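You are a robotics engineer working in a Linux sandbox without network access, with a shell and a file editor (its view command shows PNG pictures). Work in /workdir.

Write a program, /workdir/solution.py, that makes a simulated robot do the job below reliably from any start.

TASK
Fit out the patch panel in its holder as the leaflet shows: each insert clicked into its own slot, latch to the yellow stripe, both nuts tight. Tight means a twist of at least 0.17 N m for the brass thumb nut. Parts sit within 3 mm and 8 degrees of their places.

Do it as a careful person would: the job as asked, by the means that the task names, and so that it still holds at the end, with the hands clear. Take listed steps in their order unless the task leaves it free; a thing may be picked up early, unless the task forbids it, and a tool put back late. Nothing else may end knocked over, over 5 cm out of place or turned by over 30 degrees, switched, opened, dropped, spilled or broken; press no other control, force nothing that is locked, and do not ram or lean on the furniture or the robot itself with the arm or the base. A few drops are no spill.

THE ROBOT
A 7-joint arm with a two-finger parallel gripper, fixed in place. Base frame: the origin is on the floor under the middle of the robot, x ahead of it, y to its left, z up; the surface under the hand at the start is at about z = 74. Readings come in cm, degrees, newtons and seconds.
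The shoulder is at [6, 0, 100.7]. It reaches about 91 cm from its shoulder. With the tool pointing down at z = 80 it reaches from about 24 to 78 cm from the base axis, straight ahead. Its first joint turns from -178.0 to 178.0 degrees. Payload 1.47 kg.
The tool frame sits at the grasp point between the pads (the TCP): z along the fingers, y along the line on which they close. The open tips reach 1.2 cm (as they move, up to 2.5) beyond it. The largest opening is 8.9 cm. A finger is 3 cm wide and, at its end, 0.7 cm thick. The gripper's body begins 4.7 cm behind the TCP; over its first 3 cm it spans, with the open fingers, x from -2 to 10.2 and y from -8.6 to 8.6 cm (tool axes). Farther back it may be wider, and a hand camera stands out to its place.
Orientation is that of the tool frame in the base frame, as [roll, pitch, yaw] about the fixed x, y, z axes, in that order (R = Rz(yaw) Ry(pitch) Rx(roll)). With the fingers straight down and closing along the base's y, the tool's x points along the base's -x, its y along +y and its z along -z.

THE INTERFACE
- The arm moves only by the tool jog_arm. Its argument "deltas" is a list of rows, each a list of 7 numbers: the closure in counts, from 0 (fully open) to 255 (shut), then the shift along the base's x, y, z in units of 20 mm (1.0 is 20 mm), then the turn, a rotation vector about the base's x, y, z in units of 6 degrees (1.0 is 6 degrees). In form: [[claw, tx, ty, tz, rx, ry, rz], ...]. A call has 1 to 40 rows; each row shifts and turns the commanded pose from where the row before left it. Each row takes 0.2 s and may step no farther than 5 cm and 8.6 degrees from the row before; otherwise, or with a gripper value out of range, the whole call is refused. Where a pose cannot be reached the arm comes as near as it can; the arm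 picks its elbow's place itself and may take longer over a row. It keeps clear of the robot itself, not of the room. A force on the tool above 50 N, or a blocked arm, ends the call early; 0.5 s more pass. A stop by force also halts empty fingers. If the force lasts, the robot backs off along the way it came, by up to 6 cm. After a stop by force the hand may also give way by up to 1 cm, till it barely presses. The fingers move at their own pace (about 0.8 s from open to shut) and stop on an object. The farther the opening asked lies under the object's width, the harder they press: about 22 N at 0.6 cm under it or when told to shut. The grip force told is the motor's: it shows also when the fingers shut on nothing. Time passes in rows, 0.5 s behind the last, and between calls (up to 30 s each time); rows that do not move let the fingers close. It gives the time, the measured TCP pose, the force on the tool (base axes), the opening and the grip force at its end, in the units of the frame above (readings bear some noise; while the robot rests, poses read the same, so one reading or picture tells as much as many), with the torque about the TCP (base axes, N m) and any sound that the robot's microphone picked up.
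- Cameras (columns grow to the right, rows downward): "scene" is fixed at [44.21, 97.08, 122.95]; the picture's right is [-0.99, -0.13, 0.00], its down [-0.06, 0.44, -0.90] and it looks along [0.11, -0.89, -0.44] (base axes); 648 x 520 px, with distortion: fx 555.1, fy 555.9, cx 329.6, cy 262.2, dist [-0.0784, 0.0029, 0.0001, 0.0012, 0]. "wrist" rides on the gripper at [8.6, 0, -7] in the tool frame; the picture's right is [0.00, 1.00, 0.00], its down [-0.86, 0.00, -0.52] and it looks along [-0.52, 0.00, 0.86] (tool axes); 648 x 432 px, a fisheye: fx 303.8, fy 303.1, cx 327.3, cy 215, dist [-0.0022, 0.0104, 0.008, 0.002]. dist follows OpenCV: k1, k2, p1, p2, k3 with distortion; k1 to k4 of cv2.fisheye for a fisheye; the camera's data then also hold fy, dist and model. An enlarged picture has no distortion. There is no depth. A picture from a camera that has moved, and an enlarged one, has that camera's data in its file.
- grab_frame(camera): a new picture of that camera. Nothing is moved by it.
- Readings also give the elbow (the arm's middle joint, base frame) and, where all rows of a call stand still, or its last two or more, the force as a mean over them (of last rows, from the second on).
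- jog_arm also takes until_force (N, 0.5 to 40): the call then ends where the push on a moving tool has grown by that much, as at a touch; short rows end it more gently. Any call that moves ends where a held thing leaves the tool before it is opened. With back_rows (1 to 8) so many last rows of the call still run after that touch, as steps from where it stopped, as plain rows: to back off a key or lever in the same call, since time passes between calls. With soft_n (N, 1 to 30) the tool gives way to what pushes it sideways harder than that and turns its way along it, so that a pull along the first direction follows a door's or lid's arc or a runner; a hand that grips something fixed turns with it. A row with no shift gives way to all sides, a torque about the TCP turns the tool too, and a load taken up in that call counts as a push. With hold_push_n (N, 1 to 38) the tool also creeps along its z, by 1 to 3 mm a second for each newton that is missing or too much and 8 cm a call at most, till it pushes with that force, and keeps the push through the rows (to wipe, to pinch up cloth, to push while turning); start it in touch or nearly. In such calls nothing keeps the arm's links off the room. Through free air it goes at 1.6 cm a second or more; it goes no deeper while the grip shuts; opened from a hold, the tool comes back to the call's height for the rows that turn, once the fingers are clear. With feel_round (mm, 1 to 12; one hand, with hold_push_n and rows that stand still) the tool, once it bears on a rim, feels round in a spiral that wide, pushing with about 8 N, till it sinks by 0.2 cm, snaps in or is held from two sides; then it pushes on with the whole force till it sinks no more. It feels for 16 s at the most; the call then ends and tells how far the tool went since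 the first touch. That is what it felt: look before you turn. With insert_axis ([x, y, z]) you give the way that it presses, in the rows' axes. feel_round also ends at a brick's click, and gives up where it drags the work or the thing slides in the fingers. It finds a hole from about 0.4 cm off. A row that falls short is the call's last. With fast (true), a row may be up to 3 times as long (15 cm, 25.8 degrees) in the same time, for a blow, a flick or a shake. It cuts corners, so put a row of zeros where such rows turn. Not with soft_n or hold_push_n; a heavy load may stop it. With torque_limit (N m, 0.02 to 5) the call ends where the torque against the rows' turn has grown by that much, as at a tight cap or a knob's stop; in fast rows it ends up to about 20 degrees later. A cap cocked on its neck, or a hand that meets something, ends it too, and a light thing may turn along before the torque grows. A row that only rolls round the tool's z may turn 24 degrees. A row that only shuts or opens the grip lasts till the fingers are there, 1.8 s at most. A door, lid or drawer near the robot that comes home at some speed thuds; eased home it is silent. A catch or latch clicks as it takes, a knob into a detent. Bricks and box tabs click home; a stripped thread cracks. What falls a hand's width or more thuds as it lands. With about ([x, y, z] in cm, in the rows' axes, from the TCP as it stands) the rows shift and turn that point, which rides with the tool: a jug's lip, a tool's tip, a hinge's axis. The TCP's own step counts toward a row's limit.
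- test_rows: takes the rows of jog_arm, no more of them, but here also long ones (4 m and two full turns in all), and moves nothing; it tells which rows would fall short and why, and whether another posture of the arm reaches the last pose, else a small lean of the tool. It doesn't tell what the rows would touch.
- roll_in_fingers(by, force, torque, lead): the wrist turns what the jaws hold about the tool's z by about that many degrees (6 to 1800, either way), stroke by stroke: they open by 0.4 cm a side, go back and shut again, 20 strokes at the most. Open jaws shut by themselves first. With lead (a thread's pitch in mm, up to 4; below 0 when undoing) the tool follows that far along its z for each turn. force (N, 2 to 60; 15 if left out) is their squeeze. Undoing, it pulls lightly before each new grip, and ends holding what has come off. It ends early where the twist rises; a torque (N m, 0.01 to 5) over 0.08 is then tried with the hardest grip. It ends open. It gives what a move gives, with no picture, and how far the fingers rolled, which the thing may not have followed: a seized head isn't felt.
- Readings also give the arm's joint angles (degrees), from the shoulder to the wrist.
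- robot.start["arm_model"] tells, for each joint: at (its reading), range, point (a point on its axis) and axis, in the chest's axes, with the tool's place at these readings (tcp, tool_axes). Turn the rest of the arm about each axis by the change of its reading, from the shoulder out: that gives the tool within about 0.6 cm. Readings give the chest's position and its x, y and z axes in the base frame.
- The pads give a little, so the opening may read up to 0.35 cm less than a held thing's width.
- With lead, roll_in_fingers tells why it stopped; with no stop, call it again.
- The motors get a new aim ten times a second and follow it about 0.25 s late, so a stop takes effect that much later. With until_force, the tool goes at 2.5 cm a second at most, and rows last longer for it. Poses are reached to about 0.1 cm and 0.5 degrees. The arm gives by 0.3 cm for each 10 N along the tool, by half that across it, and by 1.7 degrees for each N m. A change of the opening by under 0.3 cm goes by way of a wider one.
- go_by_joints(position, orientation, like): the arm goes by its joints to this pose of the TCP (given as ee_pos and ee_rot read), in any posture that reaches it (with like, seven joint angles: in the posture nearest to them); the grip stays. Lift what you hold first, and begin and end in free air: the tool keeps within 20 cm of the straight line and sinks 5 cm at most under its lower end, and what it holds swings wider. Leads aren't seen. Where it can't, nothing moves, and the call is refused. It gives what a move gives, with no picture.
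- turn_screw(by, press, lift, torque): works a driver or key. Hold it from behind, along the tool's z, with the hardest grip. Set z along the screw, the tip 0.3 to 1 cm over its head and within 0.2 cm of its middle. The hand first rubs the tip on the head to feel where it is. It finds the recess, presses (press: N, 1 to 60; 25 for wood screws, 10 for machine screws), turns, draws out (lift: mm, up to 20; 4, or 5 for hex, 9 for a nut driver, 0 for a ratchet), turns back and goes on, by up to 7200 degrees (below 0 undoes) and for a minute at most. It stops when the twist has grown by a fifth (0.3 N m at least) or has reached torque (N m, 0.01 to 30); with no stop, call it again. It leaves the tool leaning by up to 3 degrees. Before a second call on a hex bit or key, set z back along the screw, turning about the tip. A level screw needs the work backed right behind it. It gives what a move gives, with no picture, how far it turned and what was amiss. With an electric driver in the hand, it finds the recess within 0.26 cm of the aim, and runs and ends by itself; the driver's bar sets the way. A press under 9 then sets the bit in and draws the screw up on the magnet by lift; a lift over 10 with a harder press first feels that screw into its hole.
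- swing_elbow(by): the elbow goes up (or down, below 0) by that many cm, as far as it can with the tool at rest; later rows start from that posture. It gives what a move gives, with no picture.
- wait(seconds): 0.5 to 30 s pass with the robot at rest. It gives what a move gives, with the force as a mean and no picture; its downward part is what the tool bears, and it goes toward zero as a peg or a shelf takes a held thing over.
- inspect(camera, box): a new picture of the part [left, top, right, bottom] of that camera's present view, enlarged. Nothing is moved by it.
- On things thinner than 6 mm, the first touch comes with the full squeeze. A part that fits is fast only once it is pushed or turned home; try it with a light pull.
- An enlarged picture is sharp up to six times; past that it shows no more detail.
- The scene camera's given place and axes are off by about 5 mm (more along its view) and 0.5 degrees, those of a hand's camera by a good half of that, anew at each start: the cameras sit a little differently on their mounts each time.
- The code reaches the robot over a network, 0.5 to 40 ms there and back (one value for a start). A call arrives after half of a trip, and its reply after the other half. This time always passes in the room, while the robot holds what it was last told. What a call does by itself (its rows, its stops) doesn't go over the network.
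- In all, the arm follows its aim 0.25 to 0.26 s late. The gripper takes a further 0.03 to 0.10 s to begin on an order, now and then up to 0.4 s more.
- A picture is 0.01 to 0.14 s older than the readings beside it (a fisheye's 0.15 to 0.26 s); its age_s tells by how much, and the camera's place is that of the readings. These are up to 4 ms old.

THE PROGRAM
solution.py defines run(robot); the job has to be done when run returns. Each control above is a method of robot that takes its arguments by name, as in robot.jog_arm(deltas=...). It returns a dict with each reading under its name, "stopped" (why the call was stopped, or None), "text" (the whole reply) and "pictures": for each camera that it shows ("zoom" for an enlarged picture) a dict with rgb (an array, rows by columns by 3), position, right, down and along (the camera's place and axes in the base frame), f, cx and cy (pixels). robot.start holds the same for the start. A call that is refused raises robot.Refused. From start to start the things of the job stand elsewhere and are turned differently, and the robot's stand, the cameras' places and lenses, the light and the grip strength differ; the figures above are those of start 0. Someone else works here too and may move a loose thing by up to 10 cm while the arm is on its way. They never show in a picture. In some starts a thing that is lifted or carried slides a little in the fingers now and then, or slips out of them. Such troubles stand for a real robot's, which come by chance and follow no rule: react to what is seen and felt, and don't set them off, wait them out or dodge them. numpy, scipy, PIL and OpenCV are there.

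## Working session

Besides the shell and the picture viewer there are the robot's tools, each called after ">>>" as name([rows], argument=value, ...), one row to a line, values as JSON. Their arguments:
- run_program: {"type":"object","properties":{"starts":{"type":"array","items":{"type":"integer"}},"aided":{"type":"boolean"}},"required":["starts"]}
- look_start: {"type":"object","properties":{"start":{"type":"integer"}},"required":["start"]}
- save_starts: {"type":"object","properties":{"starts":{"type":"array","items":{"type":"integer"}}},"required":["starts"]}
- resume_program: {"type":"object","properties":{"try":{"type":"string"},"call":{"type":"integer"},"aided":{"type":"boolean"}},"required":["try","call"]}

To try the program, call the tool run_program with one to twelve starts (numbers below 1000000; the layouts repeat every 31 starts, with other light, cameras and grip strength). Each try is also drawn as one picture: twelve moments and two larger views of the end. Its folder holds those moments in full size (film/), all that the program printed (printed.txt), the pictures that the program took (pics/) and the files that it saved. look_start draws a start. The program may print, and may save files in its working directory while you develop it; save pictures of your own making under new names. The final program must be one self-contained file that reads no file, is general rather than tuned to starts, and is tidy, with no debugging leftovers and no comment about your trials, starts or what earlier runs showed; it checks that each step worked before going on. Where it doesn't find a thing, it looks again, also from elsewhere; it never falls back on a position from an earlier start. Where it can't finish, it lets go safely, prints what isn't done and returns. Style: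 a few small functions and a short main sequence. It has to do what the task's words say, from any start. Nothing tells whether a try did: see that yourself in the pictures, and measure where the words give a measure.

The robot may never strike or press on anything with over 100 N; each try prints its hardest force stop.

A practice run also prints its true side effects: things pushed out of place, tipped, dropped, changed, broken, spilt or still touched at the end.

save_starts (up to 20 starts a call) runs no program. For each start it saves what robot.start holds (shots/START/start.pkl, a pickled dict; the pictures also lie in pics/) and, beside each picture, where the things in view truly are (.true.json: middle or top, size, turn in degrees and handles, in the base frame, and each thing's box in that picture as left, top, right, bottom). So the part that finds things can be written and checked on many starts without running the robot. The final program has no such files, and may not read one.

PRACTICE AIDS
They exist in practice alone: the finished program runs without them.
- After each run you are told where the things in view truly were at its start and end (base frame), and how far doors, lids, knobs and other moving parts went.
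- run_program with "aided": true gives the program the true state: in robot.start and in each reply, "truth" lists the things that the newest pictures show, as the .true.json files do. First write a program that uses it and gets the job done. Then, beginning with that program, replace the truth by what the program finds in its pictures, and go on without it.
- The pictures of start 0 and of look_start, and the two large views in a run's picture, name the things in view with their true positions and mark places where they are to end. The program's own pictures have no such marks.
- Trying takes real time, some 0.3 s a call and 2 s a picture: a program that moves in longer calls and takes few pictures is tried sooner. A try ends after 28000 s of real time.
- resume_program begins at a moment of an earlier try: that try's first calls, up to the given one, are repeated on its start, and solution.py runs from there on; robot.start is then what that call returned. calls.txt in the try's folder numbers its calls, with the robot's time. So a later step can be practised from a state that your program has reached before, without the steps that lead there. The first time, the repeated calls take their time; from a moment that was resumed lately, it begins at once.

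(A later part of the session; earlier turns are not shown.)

```bash
cd /workdir; cat src/f_cell.py src/h_fit.py; cat runs/043_start2035/printed.txt; cat runs/043_start2040/printed.txt
```

```text
# ---------------------------------------------------------------- what is on the table

GRID = np.arange(-60, 60, 0.5)
NEAR_TILES = ((-21, 0), (-21, -20), (0, -20), (0, 0), (21, 0), (21, -20))
FAR_TILES = ((42, -10), (27, 12), (-27, 12))


def covered(view, parts):
    """The pixels that the fingers and these parts cover."""
    fingers = [place(view.tool, corners(block)) for block in finger_boxes(view.opening)]
    things = fingers + [part.hull for part in parts]
    return np.any([silhouette(view, points, 3) for points in things], axis=0)


class Cell:
    """The panel, the parts and the free room, as last seen."""

    def __init__(self, arm, panel):
        self.arm, self.panel = arm, panel
        self.loose, self.fitted = [], []
        self.held = self.stray = None
        self.first_views, self.first_parts, self.table_tint = [], [], None
        u, v = np.meshgrid(GRID, GRID)
        self.bare = np.zeros(u.shape, bool)
        self.in_front = (v < 7) | (v < 11.5) & (abs(u) < 28)
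        self.map_room()

    @property
    def table(self):
        return self.panel[2, 3] - PANEL_HEIGHT

    def map_room(self):
        """For each place, how deep it lies in room that was not seen to be empty."""
        free = np.uint8(self.bare | self.in_front)
        for operation in (cv2.MORPH_CLOSE, cv2.MORPH_OPEN):
            free = cv2.morphologyEx(free, operation, np.ones((5, 5)))
        inside, outside = (cv2.distanceTransform(side, cv2.DIST_L2, 5) for side in (1 - free, free))
        self.depths = (inside - outside) / 2

    def crowding(self, T, opening):
        """How far the hand may reach into the leaflet, which leans back, or other things."""
        u, v, z = place(inverse(self.panel) @ T, hand_shape(opening).dots[::3]).T
        height = z + PANEL_HEIGHT
        depths = sample(self.depths, (np.c_[u, v - 0.45 * height] - GRID[0]) * 2)
        return np.max(depths[height < 28] + 1.0, initial=0)

    def things(self, but=None):
        """The shape and the pose of all that is known to be there."""
        return ([(shape, self.panel) for shape in (PANEL, STUDS) if shape is not but]
                + [(part.shape, part.pose) for part in self.loose + self.fitted if part is not but])

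    def obstacles(self, but=None):
        return np.concatenate([place(T, shape.dots) for shape, T in self.things(but)])

    def viewpoint(self, point, distance, turn=30.0, lean=0.0, slant=25.0):
        """The free tool pose nearest to the wished one from which the camera sees the point.

        turn is counted from the camera lying on the robot's side; slant from the tool's axis.
        """
        outward, opening = heading(point - SHOULDER), round(self.arm.width, 1)
        changes = product((0, 20, -20, 45, -45, 90, -90), (0, 5, 10, 20, 30, 40, -15, -30),
                          (0, 7, 14, -10, -20), (0, 3, 8))
        for change in sorted(changes, key=lambda change: np.abs(change) @ (0.3, 1, 0.7, 2)):
            yaw, tilt, angle, length = np.add((outward + 180 + turn, lean, slant, distance), change)
            T = leaning(outward, tilt) @ hand_down((0, 0, 0), yaw)
            T[:3, 3] = point - place(T, CAMERA + place(pose(pitch=-min(angle, 38)), (0, 0, length)))
            lowest = place(T, hand_shape(opening).hull)[:, 2].min() - self.panel[2, 3]
            if in_reach(T) and lowest > STUD_HEIGHT + 1.2 and not self.crowding(T, opening):
                return T
        raise Trouble("no place to look from")

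    def route(self, goal, height):
        """Waypoints up to that height over the table, across in front of the leaflet, and down."""
        def lack(T):
            return max(self.table + height - place(T, hull)[:, 2].min(), 0)

        hull = hand_shape(round(self.arm.width, 1)).hull
        hull = np.r_[hull, self.held.hull] if self.held else hull
        lifted, ends = [raised(T, lack(T)) for T in (self.arm.aim, goal)], []
        dip = max(map(lack, self.arm.line(*lifted, self.arm.twist, 4)))
        for T in lifted:
            T = raised(T, dip)
            behind = max(place(inverse(self.panel), T[:3, 3])[1] - 1, 0)
            ends.append([within_reach(T), within_reach(pose(-behind * self.panel[:3, 1]) @ T)])
        return ends[0] + ends[1][::-1] + [goal]

    def travel(self, goal):
        """Goes to a pose in free air, no higher than the things on the way need."""
        route = self.route(goal, 5.6)
        tall = self.obstacles()
        tall = tall[tall[:, 2] > self.table + 4.7]
        hand, held = hand_shape(round(self.arm.width, 1)), self.held
        for T in self.arm.path(route[:-1], step=1.5):
            if gap(hand, T, tall) < 1.0 or held and gap(held.shape, T @ held.pose, tall) < 1.0:
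                route = self.route(goal, PANEL_HEIGHT + STUD_HEIGHT + 1.6)
                break
        self.arm.move(*route, rest=4)

    def picture(self, point, span, distance=38, **wishes):
        self.travel(self.viewpoint(point, distance, **wishes))
        return self.arm.zoom(point, span)

    def hidden(self, view):
        """The pixels that the fingers, the panel and the parts on it cover."""
        panel = [silhouette(view, place(self.panel, corners(block)), 3)
                 for block in (*PANEL.boxes, *STUDS.boxes)]
        return np.any(panel, axis=0) | covered(view, self.fitted)

    def update(self, view):
        """Takes over what a picture shows of the loose parts and the bare table."""
        finder, hidden = Finder(view, self.table, self.table_tint), self.hidden(view)
        expected = [part for part in self.loose if finder.could_see(part, hidden)]
        found = finder.parts(hidden, expected)
        self.loose = found + [old for old in self.loose
                              if old not in expected and old.clear_of(found)]
        bare = finder.bare & ~hidden
        for part in found:
            bare |= silhouette(view, part.hull, 0.2 * finder.scale)
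        pixels = view.project(place(self.panel, np.stack(
            np.broadcast_arrays(*np.meshgrid(GRID, GRID), -PANEL_HEIGHT), axis=-1)))
        self.bare |= view.shows(pixels) & (sample(np.float32(bare), pixels) > 0.5)
        self.map_room()
        return found

    def tile(self, u, v, turn=-30):
        return self.picture(place(self.panel, (u, v, -PANEL_HEIGHT)), 33, turn=turn, slant=20)

    def survey(self):
        """Finds the parts; the pictures are kept, to tell later where something has changed."""
        views = [self.tile(u, v) for u, v in NEAR_TILES]
        self.table_tint = np.median([tint(view.rgb[::8, ::8]) for view in views], axis=(0, 1, 2))
        for view in views:
            self.update(view)
        for u, v in FAR_TILES:
            with suppress(Trouble):
                views.append(self.tile(u, v))
        self.first_views, self.first_parts = views, list(self.loose)

    def find(self, name):
        """The standing parts of that name; if none is known, the table is searched again."""
        here = place(inverse(self.panel), self.arm.tool[:3, 3])[:2]
        tiles = sorted(NEAR_TILES + FAR_TILES, key=lambda tile: np.linalg.norm(tile - here))
        for look in [(*here, -30), (*here, 90)] + [(*tile, 40) for tile in tiles]:
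            if not any(part.name == name for part in self.loose):
                with suppress(Trouble):
                    self.update(self.tile(*look))
        return [part for part in self.loose if part.name == name]


def spot_from_above(arm):
    """Looks round from high posts until the panel's digits are seen."""
    def spot(view):
        ahead = SHOULDER + 55 * unit((arm.tool[:3, 3] - SHOULDER) * (1, 1, 0))
        return spot_panel(view, (*ahead[:2], TABLE_ABOUT + PANEL_HEIGHT), 55)[0][:3, 3]

    start = heading(arm.tool[:3, 3] - SHOULDER)
    guess = spot(arm.lens)
    for turn in (0, 35, -35, 70, -70, 105, -105, None):
        arm.face(heading(guess - SHOULDER), by_joints_only=True)
        for _ in range(2):
            view = arm.zoom(guess, 42)
            panel, _ = spot_panel(view, guess, 22)
            guess = panel[:3, 3]
            if len(digit_marks(view, panel, 0.7)) >= 10:
                return panel
        if turn is not None:
            arm.face(start + turn, by_joints_only=True)
            guess = spot(arm.overview())
    raise Trouble("the panel is not to be seen")


def locate_panel(arm):
    """Finds the panel and calibrates the hand camera on views of it from all sides."""
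    cell, views = Cell(arm, spot_from_above(arm)), []
    for u, span, distance, turn, lean, slant in (
            (0, 30, 34, 30, 0, 25), (-5, 14, 19, 40, 0, 30), (-5, 14, 22, 100, 25, 25),
            (0, 24, 24, 180, 25, 30), (5, 14, 22, -100, 25, 25), (5, 14, 19, -80, 0, 30),
            (0, 24, 30, -30, 0, 20)):
        point = place(cell.panel, (u, 0, 0))
        views.append(cell.picture(point, span, distance, turn=turn, lean=lean, slant=slant))
    arm.mount, cell.panel = calibrate(views, cell.panel)
    return cell


# ---------------------------------------------------------------- fitting the parts

# How far above its seat a part is held for the look at the panel, and where it first meets it.
LOOK_HEIGHT = {"jack": 3.9, "blank": 3.9, "spacer": 6.6, "bar": 3.0, "nut": 2.0}
ENTRY_HEIGHT = {"jack": 0.9, "blank": 0.9, "spacer": 5.8, "bar": 2.2, "nut": 1.2}
STROKE = 250


def seats_for(kind, x, z):
    """The poses on the panel at which a part sits right."""
    if kind == "bar":
        return [pose((x, 0, z)), pose((-x, 0, z), 180)]
    return [pose((x, 0, z), yaw) for yaw in ((0, 180) if kind in ROUND else (0,))]


def tool_for(cell, seat, height=0.0):
    """The tool pose that puts the held part so high over its seat."""
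    held = cell.held
    return within_reach(raised(cell.panel @ seat, height) @ inverse(held.pose), held.pose[:3, 3])


def bring_over(cell, seat):
    """Holds the part right over its seat, going by a new picture of the panel."""
    arm, kind = cell.arm, cell.held.kind
    cell.travel(tool_for(cell, seat, LOOK_HEIGHT[kind]))
    middle = place(cell.panel, (0.7 * place(inverse(cell.panel), arm.tool[:3, 3])[0], 0, 0))
    cell.panel = follow_panel(arm.zoom(middle, 20), cell.panel)
    entry = ENTRY_HEIGHT[kind] + 0.5
    return all(arm.settle(tool_for(cell, seat, height), force=4)
               for height in ((LOOK_HEIGHT[kind] + entry) / 2, entry))


def lacking(cell, seat):
    """How far the held part is still above its seat."""
    return place(inverse(cell.panel @ seat) @ cell.arm.tool, cell.held.pose[:3, 3])[2]


def press(cell, seat, height, force, step=0.2):
    """Lowers the held part to that height over its seat, or until it pushes with that force."""
    return cell.arm.shift(raised(cell.arm.aim, min(height - lacking(cell, seat), 0)), force, step)


def feel_for(cell):
    """Feels round for the slot or the stud that the part has missed."""
    cell.arm.follow([], rest=3, hold_push_n=8, feel_round=3, insert_axis=[0, 0, -1])
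    cell.arm.aim = cell.arm.tool


def click_in(cell, seat):
    arm = cell.arm
    press(cell, seat, -0.7, 12)
    if "snap" not in arm.heard and lacking(cell, seat) < 1.3:
        feel_for(cell)
        if "snap" not in arm.heard and lacking(cell, seat) < 0.5:
            press(cell, seat, -0.9, 12)
    return "snap" in arm.heard


def slip_on(cell, seat):
    """Lowers a spacer, the bar or a nut over the studs as far as it goes."""
    kind = cell.held.kind
    entry = ENTRY_HEIGHT[kind]
    if press(cell, seat, entry - 0.6, 4) and lacking(cell, seat) > entry - 0.2:
        feel_for(cell)
    if lacking(cell, seat) > entry - 0.15:
        return False
    if kind == "spacer":
        press(cell, seat, 1.0, 6, step=0.5)
    press(cell, seat, -0.6, 4)
    return kind == "nut" or lacking(cell, seat) < 0.6


def spin(arm, degrees, step=23.0, sink=0.0, **options):
    """Turns the tool clockwise about its own axis; tells whether it was stopped."""
    count = int(abs(degrees) / step) + 1
    path = [arm.aim @ pose((0, 0, sink * s), degrees * s) for s in np.arange(1, count + 1) / count]
    return arm.follow(path, rest=1, **options)


def regrip(cell, seat):
    """Lets go of the nut on its stud, turns back and grips it anew."""
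    arm = cell.arm
    arm.grip(3.3)
    spin(arm, -STROKE / 2 - arm.twist)
    at = place(cell.panel @ seat, (0, 0, TIP + 0.4))
    arm.settle(within_reach(hand_down(at, lean_and_yaw(arm.aim)[1])))
    arm.grip(0)
    if abs(arm.width - 2.35) > 0.3:
        arm.grip(3.3)
        raise Trouble("the nut is not on its stud")


def tighten(cell, seat):
    """Screws a nut down in quick strokes; a slow one then has to meet the full twist."""
    arm, twists = cell.arm, [0.24, 0.23, 0.22, 0.21, 0.2, 0.2]
    for _ in range(22):
        stroke = max(STROKE / 2 - arm.twist, 20)
        snug = spin(arm, stroke, sink=stroke / 2200, torque_limit=0.12)
        regrip(cell, seat)
        if snug and spin(arm, 70, step=3, sink=0.03, torque_limit=twists.pop(0)):
            return True
        if not twists:
            break
        if snug:
            regrip(cell, seat)
    return False


def fit_part(cell, name, x, z):
    """Fits a part from the table, or the one held in the mouth of its seat; False if loose."""
    arm, entered = cell.arm, cell.held
    if not entered:
        fetch(cell, name)
    kind = cell.held.kind
    seat = min(seats_for(kind, x, z), key=lambda seat: abs(
        wrist_of(tool_for(cell, seat))[1] - (-180 if kind == "nut" else arm.twist)))
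    seat_it = click_in if kind in INSERT else slip_on
    if not (entered and seat_it(cell, seat)
            or any(bring_over(cell, seat) and seat_it(cell, seat) for _ in range(3))):
        raise Trouble(f"the {name} did not go onto its seat")
    tight = kind != "nut" or tighten(cell, seat)
    part = let_go(cell, 0.6)
    cell.fitted.append(replace(part, pose=cell.panel @ seat))
    arm.move(within_reach(raised(arm.tool, LOOK_HEIGHT[kind] - 1)))
    return tight


blank: the fingers are empty
blank: the blank is nowhere to be seen
blank: the blank is nowhere to be seen
blank: the blank is nowhere to be seen
blank: the blank is nowhere to be seen
blank: the blank is nowhere to be seen
blank: the blank is nowhere to be seen
blank: the blank is nowhere to be seen
Stopped: the blank could not be fitted.
Not done: blank, spacer, spacer, bar, nut, nut.
nut: the fingers are empty
nut: the nut is nowhere to be seen
nut: the nut is nowhere to be seen
nut: the nut is nowhere to be seen
nut: the nut is nowhere to be seen
nut: the nut is nowhere to be seen
nut: the nut is nowhere to be seen
nut: the nut is nowhere to be seen
Stopped: the nut could not be fitted.
Not done: nut, nut.
```

```bash
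cd /workdir; cat src/g_pick.py src/e_arm.py; ls runs/043_start2035/pics | wc -l; grep -n "" runs/043_start2035/calls.txt | sed -n 1,3p; wc -l runs/043_start2035/calls.txt
```

```text
# ---------------------------------------------------------------- picking up and setting down

# For fitting a part: the fingertips' height on it, and the span of its y between the pads.
GRIPS = {"jack": (1.4, -1.05, 1.22), "blank": (1.35, -0.6, 0.6), "spacer": (2.0, -0.7, 0.7),
         "nut": (0.22, -1.2, 1.2), "bar": (0.22, -0.7, 0.7)}
# From this tilt a part that is let go still settles upright.
SETTLES = {"jack": 15, "blank": 24, "spacer": 12, "nut": 22, "bar": 45}
LEANS = np.arange(-36, 61, 6)
SPARE, AJAR = 0.9, 0.1
DETOUR = 8


@dataclass
class Grasp:
    """A tool pose, the width that it closes on, what speaks against it and the part's top."""
    pose: np.ndarray
    width: float
    cost: float = 0.0
    top: float = 0.0
    fits: bool = False
    spare: float = SPARE

    @property
    def opening(self):
        return round(self.width + self.spare, 1)


def leant_hand(at, yaw, lean):
    """The tool's pose with its fingertips at that point, leant away from its camera."""
    return pose(at, yaw, -lean) @ hand_down((0, 0, TIP), 0)


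def fitting_grasps(part):
    """The upright grasps with which a part can go straight to its seat."""
    height, low, high = GRIPS[part.kind]
    if part.kind == "bar":
        ways = [(8.8, 180), (13.8, 0)]
    else:
        ways = [(0, yaw) for yaw in range(0, 360, 15 if part.kind in ROUND else 180)]
    return [Grasp(part.pose @ leant_hand((x, (low + high) / 2, height), yaw, 0), high - low,
                  top=part.hull[:, 2].max(), fits=True) for x, yaw in ways]


def resting_turn(held):
    """The hand's turn that stands the held part up, or else lays it flat, and how far it fails."""
    if held.kind == "bar" and abs(held.pose[1, 2]) > 0.7:
        return pose(roll=180 - 50 * held.pose[1, 2]), 100 * abs(held.pose[2, 0])
    down = np.array([np.sin(np.radians(-LEANS)), 0 * LEANS, np.cos(np.radians(LEANS))])
    tips = TIP * down[2] + 1.5 * abs(down[0])
    hand = np.maximum(tips + 0.15, (HAND.hull @ down).max(axis=0) + 1.4)
    tilts = np.degrees(np.arccos(np.clip(-held.pose[:3, 2] @ down, -1, 1)))
    faults = np.where(tilts < SETTLES[held.kind], tilts, 100 + abs(tilts - 90))
    faults[(held.hull @ down).max(axis=0) < hand] = 999
    return leant_hand((0, 0, 0), 0, LEANS[faults.argmin()]), faults.min()


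def moving_grasps(part, panel):
    """Grasps that serve to take a part elsewhere and stand it up, however it lies."""
    grasps, middle, top = [], part.middle, part.hull[:, 2].max()
    if part.kind == "bar" and part.tilt > 75:
        # Held by its upper edge, a bar on its side can be tipped with the lower one on the table.
        yaws = heading(part.pose[:3, 0]) + np.array([0, 180])
        return [Grasp(leant_hand(middle + (0, 0, 0.15), yaw, 0), 1.0, DETOUR, top) for yaw in yaws]
    level = 2 if part.kind in ROUND else abs(part.pose[2, :2]).argmin()
    ways = list(product([middle], heading(part.pose[:3, level]) + np.arange(0, 360, 15), LEANS))
    # Between two inserts the fingers only fit in line with the slot.
    u, v, z = place(inverse(panel), middle)
    if abs(u) < STRIPE_END and abs(v) < 3:
        in_line = place(panel, (SLOT_X[abs(SLOT_X - u).argmin()], v, z))
        ways += product([in_line], heading(panel[:3, 0]) + np.array([0, 180]), [0])
    for at, yaw, lean in ways:
        T = leant_hand(at, yaw, lean)
        askew = np.degrees(np.arccos(min(part.facing(T[:3, 1]) @ T[:3, 1], 1)))
        x, y, z = place(inverse(T), place(part.pose, part.shape.edges[:, 0])).T
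        for shift, depth in product((-1, -0.5, 0, 0.5, 1), np.arange(-1.2, 1.3, 0.3)):
            between = (abs(x - shift) < 1.5) & (z < TIP + depth)
            firm = (abs(x - shift) < 1.2) & (z < TIP + depth - 0.5)
            if firm.any() and np.ptp(y[between]) < min(np.ptp(y[firm]) + 0.7, 4):
                low, high = y[between].min(), y[between].max()
                tool = T.copy()
                tool[:3, 3] = place(T, (shift, (low + high) / 2, depth))
                fault = resting_turn(part.moved(inverse(tool)))[1]
                cost = abs(lean) / 25 + askew / 4 + fault / 4 + abs(shift) + 2 * max(0.3 - depth, 0)
                grasps.append(Grasp(tool, high - low, DETOUR + cost, top))
    return grasps


def hover_for(cell, grasp):
    lowest = place(grasp.pose, hand_shape(grasp.opening).hull)[:, 2].min()
    return raised(grasp.pose, max(cell.table + 4.3, grasp.top + 0.7) - lowest)


def grasp_cost(cell, grasp, obstacles):
    """Small where the hand has room all round, infinite where it cannot go."""
    T, hand = grasp.pose, hand_shape(grasp.opening)
    if (place(T, hand.hull)[:, 2].min() < cell.table + 0.14
            or place(T, HAND.hull)[:, 2].min() < cell.table + 1.39
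            or not (in_reach(T) and in_reach(hover_for(cell, grasp)))):
        return np.inf
    near = obstacles[np.linalg.norm(obstacles - place(T, (0, 0, -7)), axis=1) < 18]
    room = min(gap(hand, T, near), gap(between_pads(grasp.opening), T, near) + 0.2)
    if room < 0.2:
        return np.inf
    twist = wrist_of(T)[1]
    return (grasp.cost + 20 * cell.crowding(T, grasp.opening) + 4 * max(1.2 - room, 0)
            + max(abs(twist) - 130, 0) / 15 + abs(twist - wrist_of(cell.arm.tool)[1]) / 150)


def best_grasp(cell, grasps, obstacles):
    """The best of these grasps, with its whole cost."""
    best = Grasp(np.eye(4), 0, np.inf)
    for grasp in sorted(grasps, key=lambda grasp: grasp.cost):
        cost = grasp_cost(cell, grasp, obstacles) if grasp.cost < best.cost else np.inf
        if cost < best.cost:
            best = replace(grasp, cost=cost)
    return best


def plan(cell, part, rather=None):
    """The best grasp of a standing part; one like the grasp `rather` is preferred."""
    def best_of(grasps):
        for grasp in grasps if rather else ():
            grasp.cost += 2 * (np.linalg.norm(turn_of(inverse(rather.pose) @ grasp.pose)) > 20)
        return best_grasp(cell, grasps, cell.obstacles(but=part))

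    best = best_of(fitting_grasps(part))
    if best.cost < DETOUR:
        return best
    return best_of(fitting_grasps(part) + moving_grasps(part, cell.panel))


def look_closely(cell, part, grasp):
    """Hovers over a part and sees it anew; gives None if it no longer stands there."""
    cell.arm.grip(grasp.opening)
    cell.travel(hover_for(cell, grasp))
    if part.kind == "bar":
        view = cell.arm.zoom(place(cell.arm.tool, (5, 0, 6)), 24)
    else:
        view = cell.arm.zoom(part.middle, 10)
    seen = [new for new in cell.update(view) if new.name == part.name]
    cell.loose = [other for other in cell.loose if other is not part]
    return min(seen, key=lambda new: np.linalg.norm(new.middle - part.middle), default=None)


def close_on(cell, part, grasp):
    """Goes down round a part, shuts the fingers and checks what they hold."""
    arm, cell.stray = cell.arm, part
    cell.loose = [other for other in cell.loose if other is not part]
    if not (arm.settle(raised(hover_for(cell, grasp), -0.4)) and arm.settle(grasp.pose, force=5)):
        raise Trouble(f"the fingers touched something beside the {part.name}")
    arm.grip(0)
    least, over = (grasp.width - 0.4, 0.15) if grasp.fits else (0.8, 0.4)
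    if not least < arm.width < grasp.width + over:
        arm.grip(grasp.opening)
        raise Trouble(f"the fingers did not close on the {part.name}")
    held = part.moved(inverse(grasp.pose))
    if not grasp.fits:
        squaring = np.degrees(np.cross(held.facing(np.array([0, 1, 0])), (0, 1, 0)))
        held = held.moved(nudge([*held.middle * (1, 0, 1), *squaring]) @ pose(-held.middle))
    elif part.kind in ROUND:
        held.pose[:3, :3] = hand_down((0, 0, 0), 0)[:3, :3]
    cell.held = held.moved(pose(place(inverse(arm.tool), grasp.pose[:3, 3]) * (1, 0, 1)))
    cell.stray = None


def let_go(cell, spare=SPARE):
    """Opens the fingers; gives the part where it was left."""
    arm = cell.arm
    part, cell.held = cell.held.moved(arm.tool), None
    arm.grip(arm.width + spare)
    return part


def regrasp_cost(cell, part, obstacles):
    """How hard it would be to take up a part that is left like this."""
    if part.tilt > SETTLES[part.kind]:
        at = (*part.middle[:2], cell.table + 1)
        grasps = [Grasp(leant_hand(at, heading(part.pose[:3, 2]), -30), 2.4)]
    else:
        grasps = fitting_grasps(replace(part, pose=upright(part.pose, cell.table)))[:2]
    return min(best_grasp(cell, grasps, obstacles).cost, 30)


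def place_to_rest(cell):
    """The tool pose that rests the held part on a free spot, from which it can be taken again."""
    arm, held, obstacles = cell.arm, cell.held, cell.obstacles()
    turn, options = resting_turn(held)[0], []
    height = 0.9 * abs(turn[2, 1])  # a hand that leans sideways needs room for its lower finger
    for u, v, yaw in product(range(-24, 28, 3), range(-27, -5, 3), range(0, 360, 45)):
        spot = place(cell.panel, (u, v, height - PANEL_HEIGHT))
        T = pose(yaw=heading(cell.panel[:3, 0]) + yaw) @ turn
        part = held.moved(T)
        T = pose(spot - (*part.middle[:2], part.hull[:, 2].min())) @ T
        if 35 < apart(pose(spot), pose(SHOULDER)) < 67 and in_reach(T):
            options.append((apart(T, arm.tool) / 10, T, held.moved(T)))
    best = Grasp(np.eye(4), 0, np.inf)
    for way, T, part in sorted(options, key=lambda option: option[0]):
        if way < best.cost and (room := gap(part.shape, part.pose, obstacles)) > 2.2:
            cost = way + max(4 - room, 0) + regrasp_cost(cell, part, obstacles)
            rest = Grasp(T, arm.width, cost, part.hull[:, 2].max())
            best = min(best, best_grasp(cell, [rest], obstacles), key=lambda rest: rest.cost)
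    return best


def set_down(cell):
    """Rests the held part on the table in front of the panel; gives it where it was left."""
    arm, held = cell.arm, cell.held
    rest = place_to_rest(cell)
    if rest.cost == np.inf:
        raise Trouble(f"there is no room to set down the {held.name}")
    cell.travel(within_reach(raised(rest.pose, 4.3)))
    if not arm.settle(raised(rest.pose, 0.9), force=4) and arm.tool[2, 3] > rest.pose[2, 3] + 1.6:
        raise Trouble(f"something is in the way of the {held.name}")
    arm.shift(raised(rest.pose, -1.3), 2.5, step=0.1)
    part = let_go(cell)
    if part.kind == "bar" and part.tilt > 25:
        # The lower finger is drawn out level, so that the bar sinks onto its underside.
        arm.shift(pose((*-3 * arm.aim[:2, 2], 0.2)) @ arm.aim, 8, step=0.2)
    arm.move(within_reach(raised(arm.aim, 4)))
    return part


def drags(cell, part):
    """Ways to drag a part 3 cm under the fingertips: their cost and the tool's poses."""
    def cost_of(T):
        return grasp_cost(cell, Grasp(T, 0, spare=AJAR), obstacles)

    obstacles, dots = cell.obstacles(but=part), place(part.pose, part.shape.edges[:, 0])
    top = (*part.middle[:2], dots[np.linalg.norm(dots - part.middle, axis=1) < 2, 2].max())
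    touches = [within_reach(leant_hand(top, yaw, 0), slack=3) @ pose((x, y, 0))
               for yaw, x, y in product(range(0, 360, 15), (0, -1, 1), (0, -0.5, 0.5))]
    for T, way in product(sorted(touches, key=cost_of)[:12], range(0, 360, 15)):
        shifts = [pose(by * (cell.panel @ pose(yaw=way))[:3, 0]) for by in range(4)]
        rooms = [gap(part.shape, shift @ part.pose, obstacles) for shift in shifts[1:]]
        path = [shift @ T for shift in shifts]
        afield = apart(path[-1], cell.panel @ pose((0, -12, 0))) / 2
        yield max(map(cost_of, path)) + afield - 4 * min(rooms[-1], 2) - 20 * min(*rooms, 0), path


def drag(cell, part):
    """Drags a part that no grasp reaches towards free room; gives it where it should be now."""
    arm, (cost, path) = cell.arm, min(drags(cell, part), key=lambda option: option[0])
    if cost == np.inf:
        raise Trouble(f"the {part.name} cannot be reached")
    arm.grip(AJAR)
    cell.travel(within_reach(raised(path[0], 4)))
    if arm.settle(raised(path[0], 0.7), force=3) and arm.shift(raised(path[0], -1), 2, step=0.2):
        shift = path[-1][:3, 3] - path[0][:3, 3]
        arm.follow([pose(s * shift) @ arm.aim for s in np.linspace(0.1, 1, 10)], 1, hold_push_n=3)
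        arm.aim, part = arm.tool, part.moved(pose(shift))
    arm.move(within_reach(raised(arm.aim, 4)))
    return part


def fetch(cell, name):
    """Takes up a standing part of that name; one that is hard to get at is first moved."""
    arm, looked_round, doubts, missed = cell.arm, False, 0, []
    part = None
    for _ in range(14):
        if not part:
            parts = cell.find(name) if len(missed) < 2 else []
            if not parts:
                colour, _, kind = name.rpartition(" ")
                cell.stray = missed[0] if missed else Part(kind, cell.panel, colour)
                raise Trouble(f"no {name} is seen standing on the table")
            part, grasp = min(((part, plan(cell, part)) for part in parts),
                              key=lambda pair: pair[1].cost - 10 * pair[0].match)
        if grasp.cost > 14 and not looked_round:
            cell.update(cell.tile(*place(inverse(cell.panel), part.middle)[:2] + (0, 4)))
            part, looked_round = None, True
            continue
        if grasp.cost == np.inf:
            part.pose, part = drag(cell, part).pose, None
            continue
        before, part = part, look_closely(cell, part, grasp)
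        if not part:
            missed.append(before)
            continue
        grasp = plan(cell, part, rather=grasp)
        change = inverse(hover_for(cell, grasp)) @ arm.tool
        if np.linalg.norm(change[:3, 3]) > 1.5 or np.linalg.norm(turn_of(change)) > 25:
            continue
        if grasp.fits and part.kind in INSERT and not part.sure and doubts < 3:
            doubts += 1
            continue
        close_on(cell, part, grasp)
        if grasp.fits:
            return
        part = set_down(cell)
        cell.loose.append(replace(part, pose=upright(part.pose, cell.table)))
        part = None
    raise Trouble(f"the {name} could not be taken up")


# ---------------------------------------------------------------- the arm

def hand_down(at, yaw):
    return pose(at, yaw, roll=180)


def lean_and_yaw(T):
    """Splits the tool's orientation into a lean (rotation vector) and a yaw."""
    axis = np.cross([0, 0, -1], T[:3, 2])
    lean = unit(axis) * np.degrees(np.arctan2(np.linalg.norm(axis), -T[2, 2]))
    return lean, heading((nudge([0, 0, 0, *-lean]) @ T)[:3, 0])


def wrist_of(T):
    """For this tool pose: the arm's stretch, and about where the last joint stands."""
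    wrist = place(T, (0, 0, -TOOL_LENGTH))
    inward = place(inverse(T), SHOULDER) * (1, 1, 0)
    stretch = np.linalg.norm(wrist + T[:3, :3] @ unit(inward) * WRIST_OFFSET - SHOULDER)
    return stretch, wrapped(180 - heading(inward))


def in_reach(T):
    """Whether the arm gets there; a bent arm that points the tool outward has its wrist low."""
    stretch, twist = wrist_of(T)
    outward = T[:2, 2] @ unit(T[:2, 3] - SHOULDER[:2])
    return max(22, 75 * outward) < stretch < ARM_LENGTH and abs(twist) < 160


def leaning(towards, lean):
    """The turn that leans a downward tool's tip towards that heading."""
    return pose(yaw=towards) @ pose(pitch=-lean) @ pose(yaw=-towards)


def within_reach(T, pivot=(0, 0, TIP), slack=-0.3):
    """T, leant outward about a point of the tool by as little as the arm's length needs."""
    point = place(T, pivot)
    for lean in np.arange(0, 30, 0.25):
        leant = pose(point) @ leaning(heading(point - SHOULDER), lean) @ pose(-point) @ T
        if wrist_of(leant)[0] < ARM_LENGTH - slack:
            break
    return leant


def claw_for(opening):
    return float(np.interp(opening, (0, 0.75, 5.4, 8.85), (SHUT, 230, 100, 0)))


class Arm:
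    """Moves the tool to absolute poses and keeps the latest readings."""

    def __init__(self, robot):
        self.robot = robot
        self.claw = 0
        self.heard = ""
        self.mount = np.eye(4)
        self.read(robot.start)
        self.aim = self.tool
        self.lens = View(robot.start["pictures"]["wrist"])
        self.to_camera = inverse(self.tool) @ self.lens.stated

    def read(self, reply):
        self.reply = reply
        roll, pitch, yaw = reply["ee_rot"]
        self.tool = pose(reply["ee_pos"], yaw, pitch, roll)
        self.width = reply["width"]
        self.force = np.array(reply.get("mean force", reply["ft_force"]))
        self.twist = reply["joint angles"][6]
        self.heard += str(reply.get("heard", ""))

    @property
    def holding(self):
        return self.claw == SHUT and self.width > 0.5

    def follow(self, path, rest=0, **options):
        """Sends the tool through these poses; tells why it stopped short, if it did."""
        rows = []
        for T in list(path) + [path[-1] if len(path) else self.aim] * rest:
            turn = turn_of(T @ inverse(self.aim))
            rows.append([self.claw, *(T[:3, 3] - self.aim[:3, 3]) / 2, *turn / 6])
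            self.aim = T
        for first in range(0, len(rows), 40):
            self.read(self.robot.jog_arm(deltas=np.array(rows[first:first + 40]).tolist(),
                                         **options))
            if self.reply["stopped"]:
                self.aim = self.tool
            if self.claw == SHUT and not self.holding:
                raise Trouble("the fingers are empty")
            if self.reply["stopped"]:
                return self.reply["stopped"]
        return None

    def line(self, start, goal, twist, step):
        """Poses along a straight line that turn the last joint within its range."""
        (lean0, yaw0), (lean1, yaw1) = lean_and_yaw(start), lean_and_yaw(goal)
        swing = wrapped(heading(goal[:3, 3] - SHOULDER) - heading(start[:3, 3] - SHOULDER))
        about = twist - wrist_of(goal)[1] + swing
        turn = about + wrapped(yaw1 - yaw0 - about)
        shift = goal[:3, 3] - start[:3, 3]
        angle = np.linalg.norm(lean1 - lean0) + abs(turn)
        count = int(max(np.linalg.norm(shift) / step, angle / 8.3)) + 1
        return [pose(start[:3, 3] + s * shift) @ nudge([0, 0, 0, *(lean0 + s * (lean1 - lean0))])
                @ hand_down((0, 0, 0), yaw0 + s * turn) for s in np.arange(1, count + 1) / count]

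    def path(self, goals, step=4.0):
        poses, start, twist = [], self.aim, self.twist
        for goal in goals:
            if not np.allclose(start, goal, atol=1e-4):
                poses += self.line(start, goal, twist, step)
                start, twist = goal, wrist_of(goal)[1]
        return poses

    def move(self, *goals, rest=0):
        """Goes through the goals in free air."""
        for waypoints in (goals, goals[-1:]):
            stopped = self.follow(self.path(waypoints), rest)
            miss = inverse(self.aim) @ self.tool
            if not stopped and np.linalg.norm(np.r_[miss[:3, 3], turn_of(miss) / 5]) < 0.9:
                return
            self.aim = self.tool
            if stopped:
                break
        raise Trouble(f"the arm did not arrive ({stopped or 'out of reach'})")

    def shift(self, goal, force, step=1.0):
        """Goes slowly to a pose nearby; tells whether a touch of that force stopped it."""
        return self.follow(self.line(self.aim, goal, self.twist, step), rest=1, until_force=force)

    def settle(self, goal, force=6):
        """Goes exactly to a pose nearby; tells whether it got there without a touch."""
        for _ in range(4):
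            if self.shift(goal, force):
                return False
            miss = inverse(goal) @ self.tool
            off = place(miss, (0, 0, TIP + 1)) - (0, 0, TIP + 1)
            if np.hypot(*off[:2]) < 0.06 and abs(off[2]) < 0.1:
                break
            self.aim = goal @ nudge(0.7 * np.r_[miss[:3, 3], turn_of(miss)])
        return True

    def grip(self, opening):
        self.claw = claw_for(opening)
        self.follow([], rest=1)

    def face(self, bearing, by_joints_only=False):
        """Goes to a high post that looks out on that bearing, with the elbow up."""
        at = SHOULDER + place(pose(yaw=bearing), (46, 0, 4))
        goal = pose(at) @ leaning(bearing, 15) @ hand_down((0, 0, 0), bearing + 210)
        if not by_joints_only:
            self.move(within_reach(raised(self.aim, max(at[2] - 10 - self.aim[2, 3], 0))), goal)
        angles = Rotation.from_matrix(goal[:3, :3]).as_euler("xyz", degrees=True)
        like = [bearing, 0, 0, 105, 0, 75, wrist_of(goal)[1]]
        with suppress(self.robot.Refused):
            self.read(self.robot.go_by_joints(position=at.tolist(), orientation=angles.tolist(),
                                              like=like))
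            self.aim = goal
        self.move(goal, rest=4)

    def overview(self):
        return View(self.robot.grab_frame(camera="wrist")["pictures"]["wrist"], self.mount)

    def zoom(self, point, span):
        """An enlarged picture that spans so many cm around the point."""
        camera = self.tool @ self.to_camera @ self.mount
        half = self.lens.data["f"] * np.arctan(span / 2 / np.linalg.norm(point - camera[:3, 3]))
        size = np.array(self.lens.rgb.shape[1::-1])
        half = int(np.clip(half, 54, size.min() / 2))
        corner = np.clip(self.lens.project(point, camera) - half, 0, size - 2 * half).astype(int)
        reply = self.robot.inspect(camera="wrist", box=[*corner.tolist(),
                                                        *(corner + 2 * half).tolist()])
        view = View(reply["pictures"]["zoom"], self.mount)
        view.tool, view.opening, view.subject = self.tool, round(self.width, 1), (point, span)
        return view


996
1:1 7.5 s go_by_joints
2:2 8.8 s jog_arm
3:3 8.8 s inspect
1266 runs/043_start2035/calls.txt
```

```bash
cd /workdir; cat tmp/n2.py; cat tmp/lg.sh; cat tmp/x_top.py; cat build.sh; ls runs/043_start2035 runs/043_start2035/pics | head -150 | tr '\n' ' '
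```

```text
exec(open('tmp/n1.py').read().split('fs=[')[0])
def pic(n):
    d=json.load(open(f'data/r41/p2015/{n}_zoom.json')); d['rgb']=cv2.imread(f'data/r41/p2015/{n}_zoom.png')[...,::-1]; return d
for k,S in M.items():
    panel=S.pose((62.5,21,76.2),-90); far=S.pose((0,0,200),0,0,180)
    e=lambda n:dict(pic=pic(n),tool=S.pose((300,300,80),0,0,180),opening=8.8,subject=(S.place(panel,(21,0,-2.2)),33))
    d=dict(**e('568'),before=e('033'),mount=np.eye(4),panel=panel,loose=[],fitted=[],first=[],stray=('nut',panel,'yellow'))
    N,c=news(S,d)
    print(k,[S.place(S.inverse(panel),s[0])[:2].round().tolist() for s in N.places(True)],
      sum(N.confirm(S.Part('nut',S.pose((73.7+a,-27.5+b,74.3+h)))) for a in (-1,-.5,0,.5,1) for b in (-.5,0,.5,1) for h in (-.5,0,.5)))
print(N.view.project(np.array([73.7,-27.5,75.5])),N.view.rgb.shape,N.scale)
a,b=(cv2.imread(f'data/r41/p2015/{n}_zoom.png') for n in ('033','568')); h=a.shape[0]
cv2.imwrite('tmp/s.png',cv2.resize(np.hstack([a[h-160:,:260],b[h-160:,:260]]),None,fx=2.5,fy=2.5))
#!/bin/bash
# lg.sh run start from to
grep -E "STEP|TOPPLED|TROUBLE|DROPPED|FREE FIT| EX |TOOK|set down|tight|NEWS|DRAGGED|FELT|STILL" data/r$1/s$2_log.txt | awk -v a=${3:-0} -v b=${4:-99999} '$1>=a && $1<=b' | sed 's/ 4 views//; s/  */ /g' | cut -c1-130

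# ---- practice only: resumed with the bar on its side
def _bar(): return [(t['centre'],t.get('yaw'),t.get('tilt')) for t in _G['truth'] if 'cable bar' in t['name']]
_wrap('set_down',lambda r,c:print('set down',_bar(),r.tilt))
def _run(robot):
    rep=robot.jog_arm(deltas=[[100,0,0,1,0,0,0]]*3+[[100,0,0,0,0,0,0]]*3)
    pic=robot.grab_frame(camera='wrist')
    robot.start={**rep,'pictures':pic['pictures']}
    arm=Arm(robot); arm.claw=0; arm.face(10); 
    d=_pickle.load(open('/workdir/data/r33/s214_v0035_006_look.pkl','rb'))
    arm.mount=d['mount']; cell=Cell(arm,d['panel']); cell.table_tint=d['tint']; _G['cell']=cell
    cell.loose=[Part(k,T,c) for k,T,c in d['loose'] if k!='bar']
    seats=seats_for('bar',STUD_X[0],3.6)
    cell.stray=Part('bar',cell.panel@pose((1.1,-9.3,-2.2),-90))
    try: retrieve(cell,seats)
    except Trouble as t: print(t)
    print('retrieved',_bar())
#!/bin/bash
# usage: build.sh [final | extra files...]   (default: the program with the debug wrapper)
cd /workdir
if [ "$1" = final ]; then cat src/[a-w]_*.py src/z_*.py > solution.py
else cat src/[a-w]_*.py src/z_*.py src/y_debug.py "$@" > solution.py; fi
python -c "import ast,sys;ast.parse(open('solution.py').read())" && wc -l solution.py
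python -m pyflakes solution.py 2>/dev/null | head
runs/043_start2035: calls.txt film film.png pics printed.txt solution.py  runs/043_start2035/pics: 000_scene.json 000_scene.png 000_wrist.json 000_wrist.png 004_zoom.json 004_zoom.png 006_zoom.json 006_zoom.png 009_zoom.json 009_zoom.png 011_zoom.json 011_zoom.png 014_zoom.json 014_zoom.png 016_zoom.json 016_zoom.png 019_zoom.json 019_zoom.png 021_zoom.json 021_zoom.png 024_zoom.json 024_zoom.png 026_zoom.json 026_zoom.png 028_zoom.json 028_zoom.png 031_zoom.json 031_zoom.png 033_zoom.json 033_zoom.png 035_zoom.json 035_zoom.png 038_zoom.json 038_zoom.png 040_zoom.json 040_zoom.png 043_zoom.json 043_zoom.png 047_zoom.json 047_zoom.png 063_zoom.json 063_zoom.png 071_zoom.json 071_zoom.png 081_zoom.json 081_zoom.png 098_zoom.json 098_zoom.png 1001_zoom.json 1001_zoom.png 1003_zoom.json 1003_zoom.png 1006_zoom.json 1006_zoom.png 1008_zoom.json 1008_zoom.png 1010_zoom.json 1010_zoom.png 1012_zoom.json 1012_zoom.png 1016_zoom.json 1016_zoom.png 1018_zoom.json 1018_zoom.png 1020_zoom.json 1020_zoom.png 1022_zoom.json 1022_zoom.png 1025_zoom.json 1025_zoom.png 1028_zoom.json 1028_zoom.png 1031_zoom.json 1031_zoom.png 1033_zoom.json 1033_zoom.png 1035_zoom.json 1035_zoom.png 1037_zoom.json 1037_zoom.png 1040_zoom.json 1040_zoom.png 1043_zoom.json 1043_zoom.png 1045_zoom.json 1045_zoom.png 1047_zoom.json 1047_zoom.png 1049_zoom.json 1049_zoom.png 1051_zoom.json 1051_zoom.png 1053_zoom.json 1053_zoom.png 1055_zoom.json 1055_zoom.png 1057_zoom.json 1057_zoom.png 1059_zoom.json 1059_zoom.png 1062_zoom.json 1062_zoom.png 1066_zoom.json 1066_zoom.png 1068_zoom.json 1068_zoom.png 1070_zoom.json 1070_zoom.png 1072_zoom.json 1072_zoom.png 1075_zoom.json 1075_zoom.png 1077_zoom.json 1077_zoom.png 1079_zoom.json 1079_zoom.png 1081_zoom.json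 1081_zoom.png 1084_zoom.json 1084_zoom.png 1087_zoom.json 1087_zoom.png 1089_zoom.json 1089_zoom.png 1091_zoom.json 1091_zoom.png 1093_zoom.json 1093_zoom.png 1096_zoom.json 1096_zoom.png 1098_zoom.json 1098_zoom.png 109_zoom.json 109_zoom.png 1100_zoom.json 1100_zoom.png 1102_zoom.json 1102_zoom.png 1105_zoom.json 1105_zoom.png 1107_zoom.json 
```

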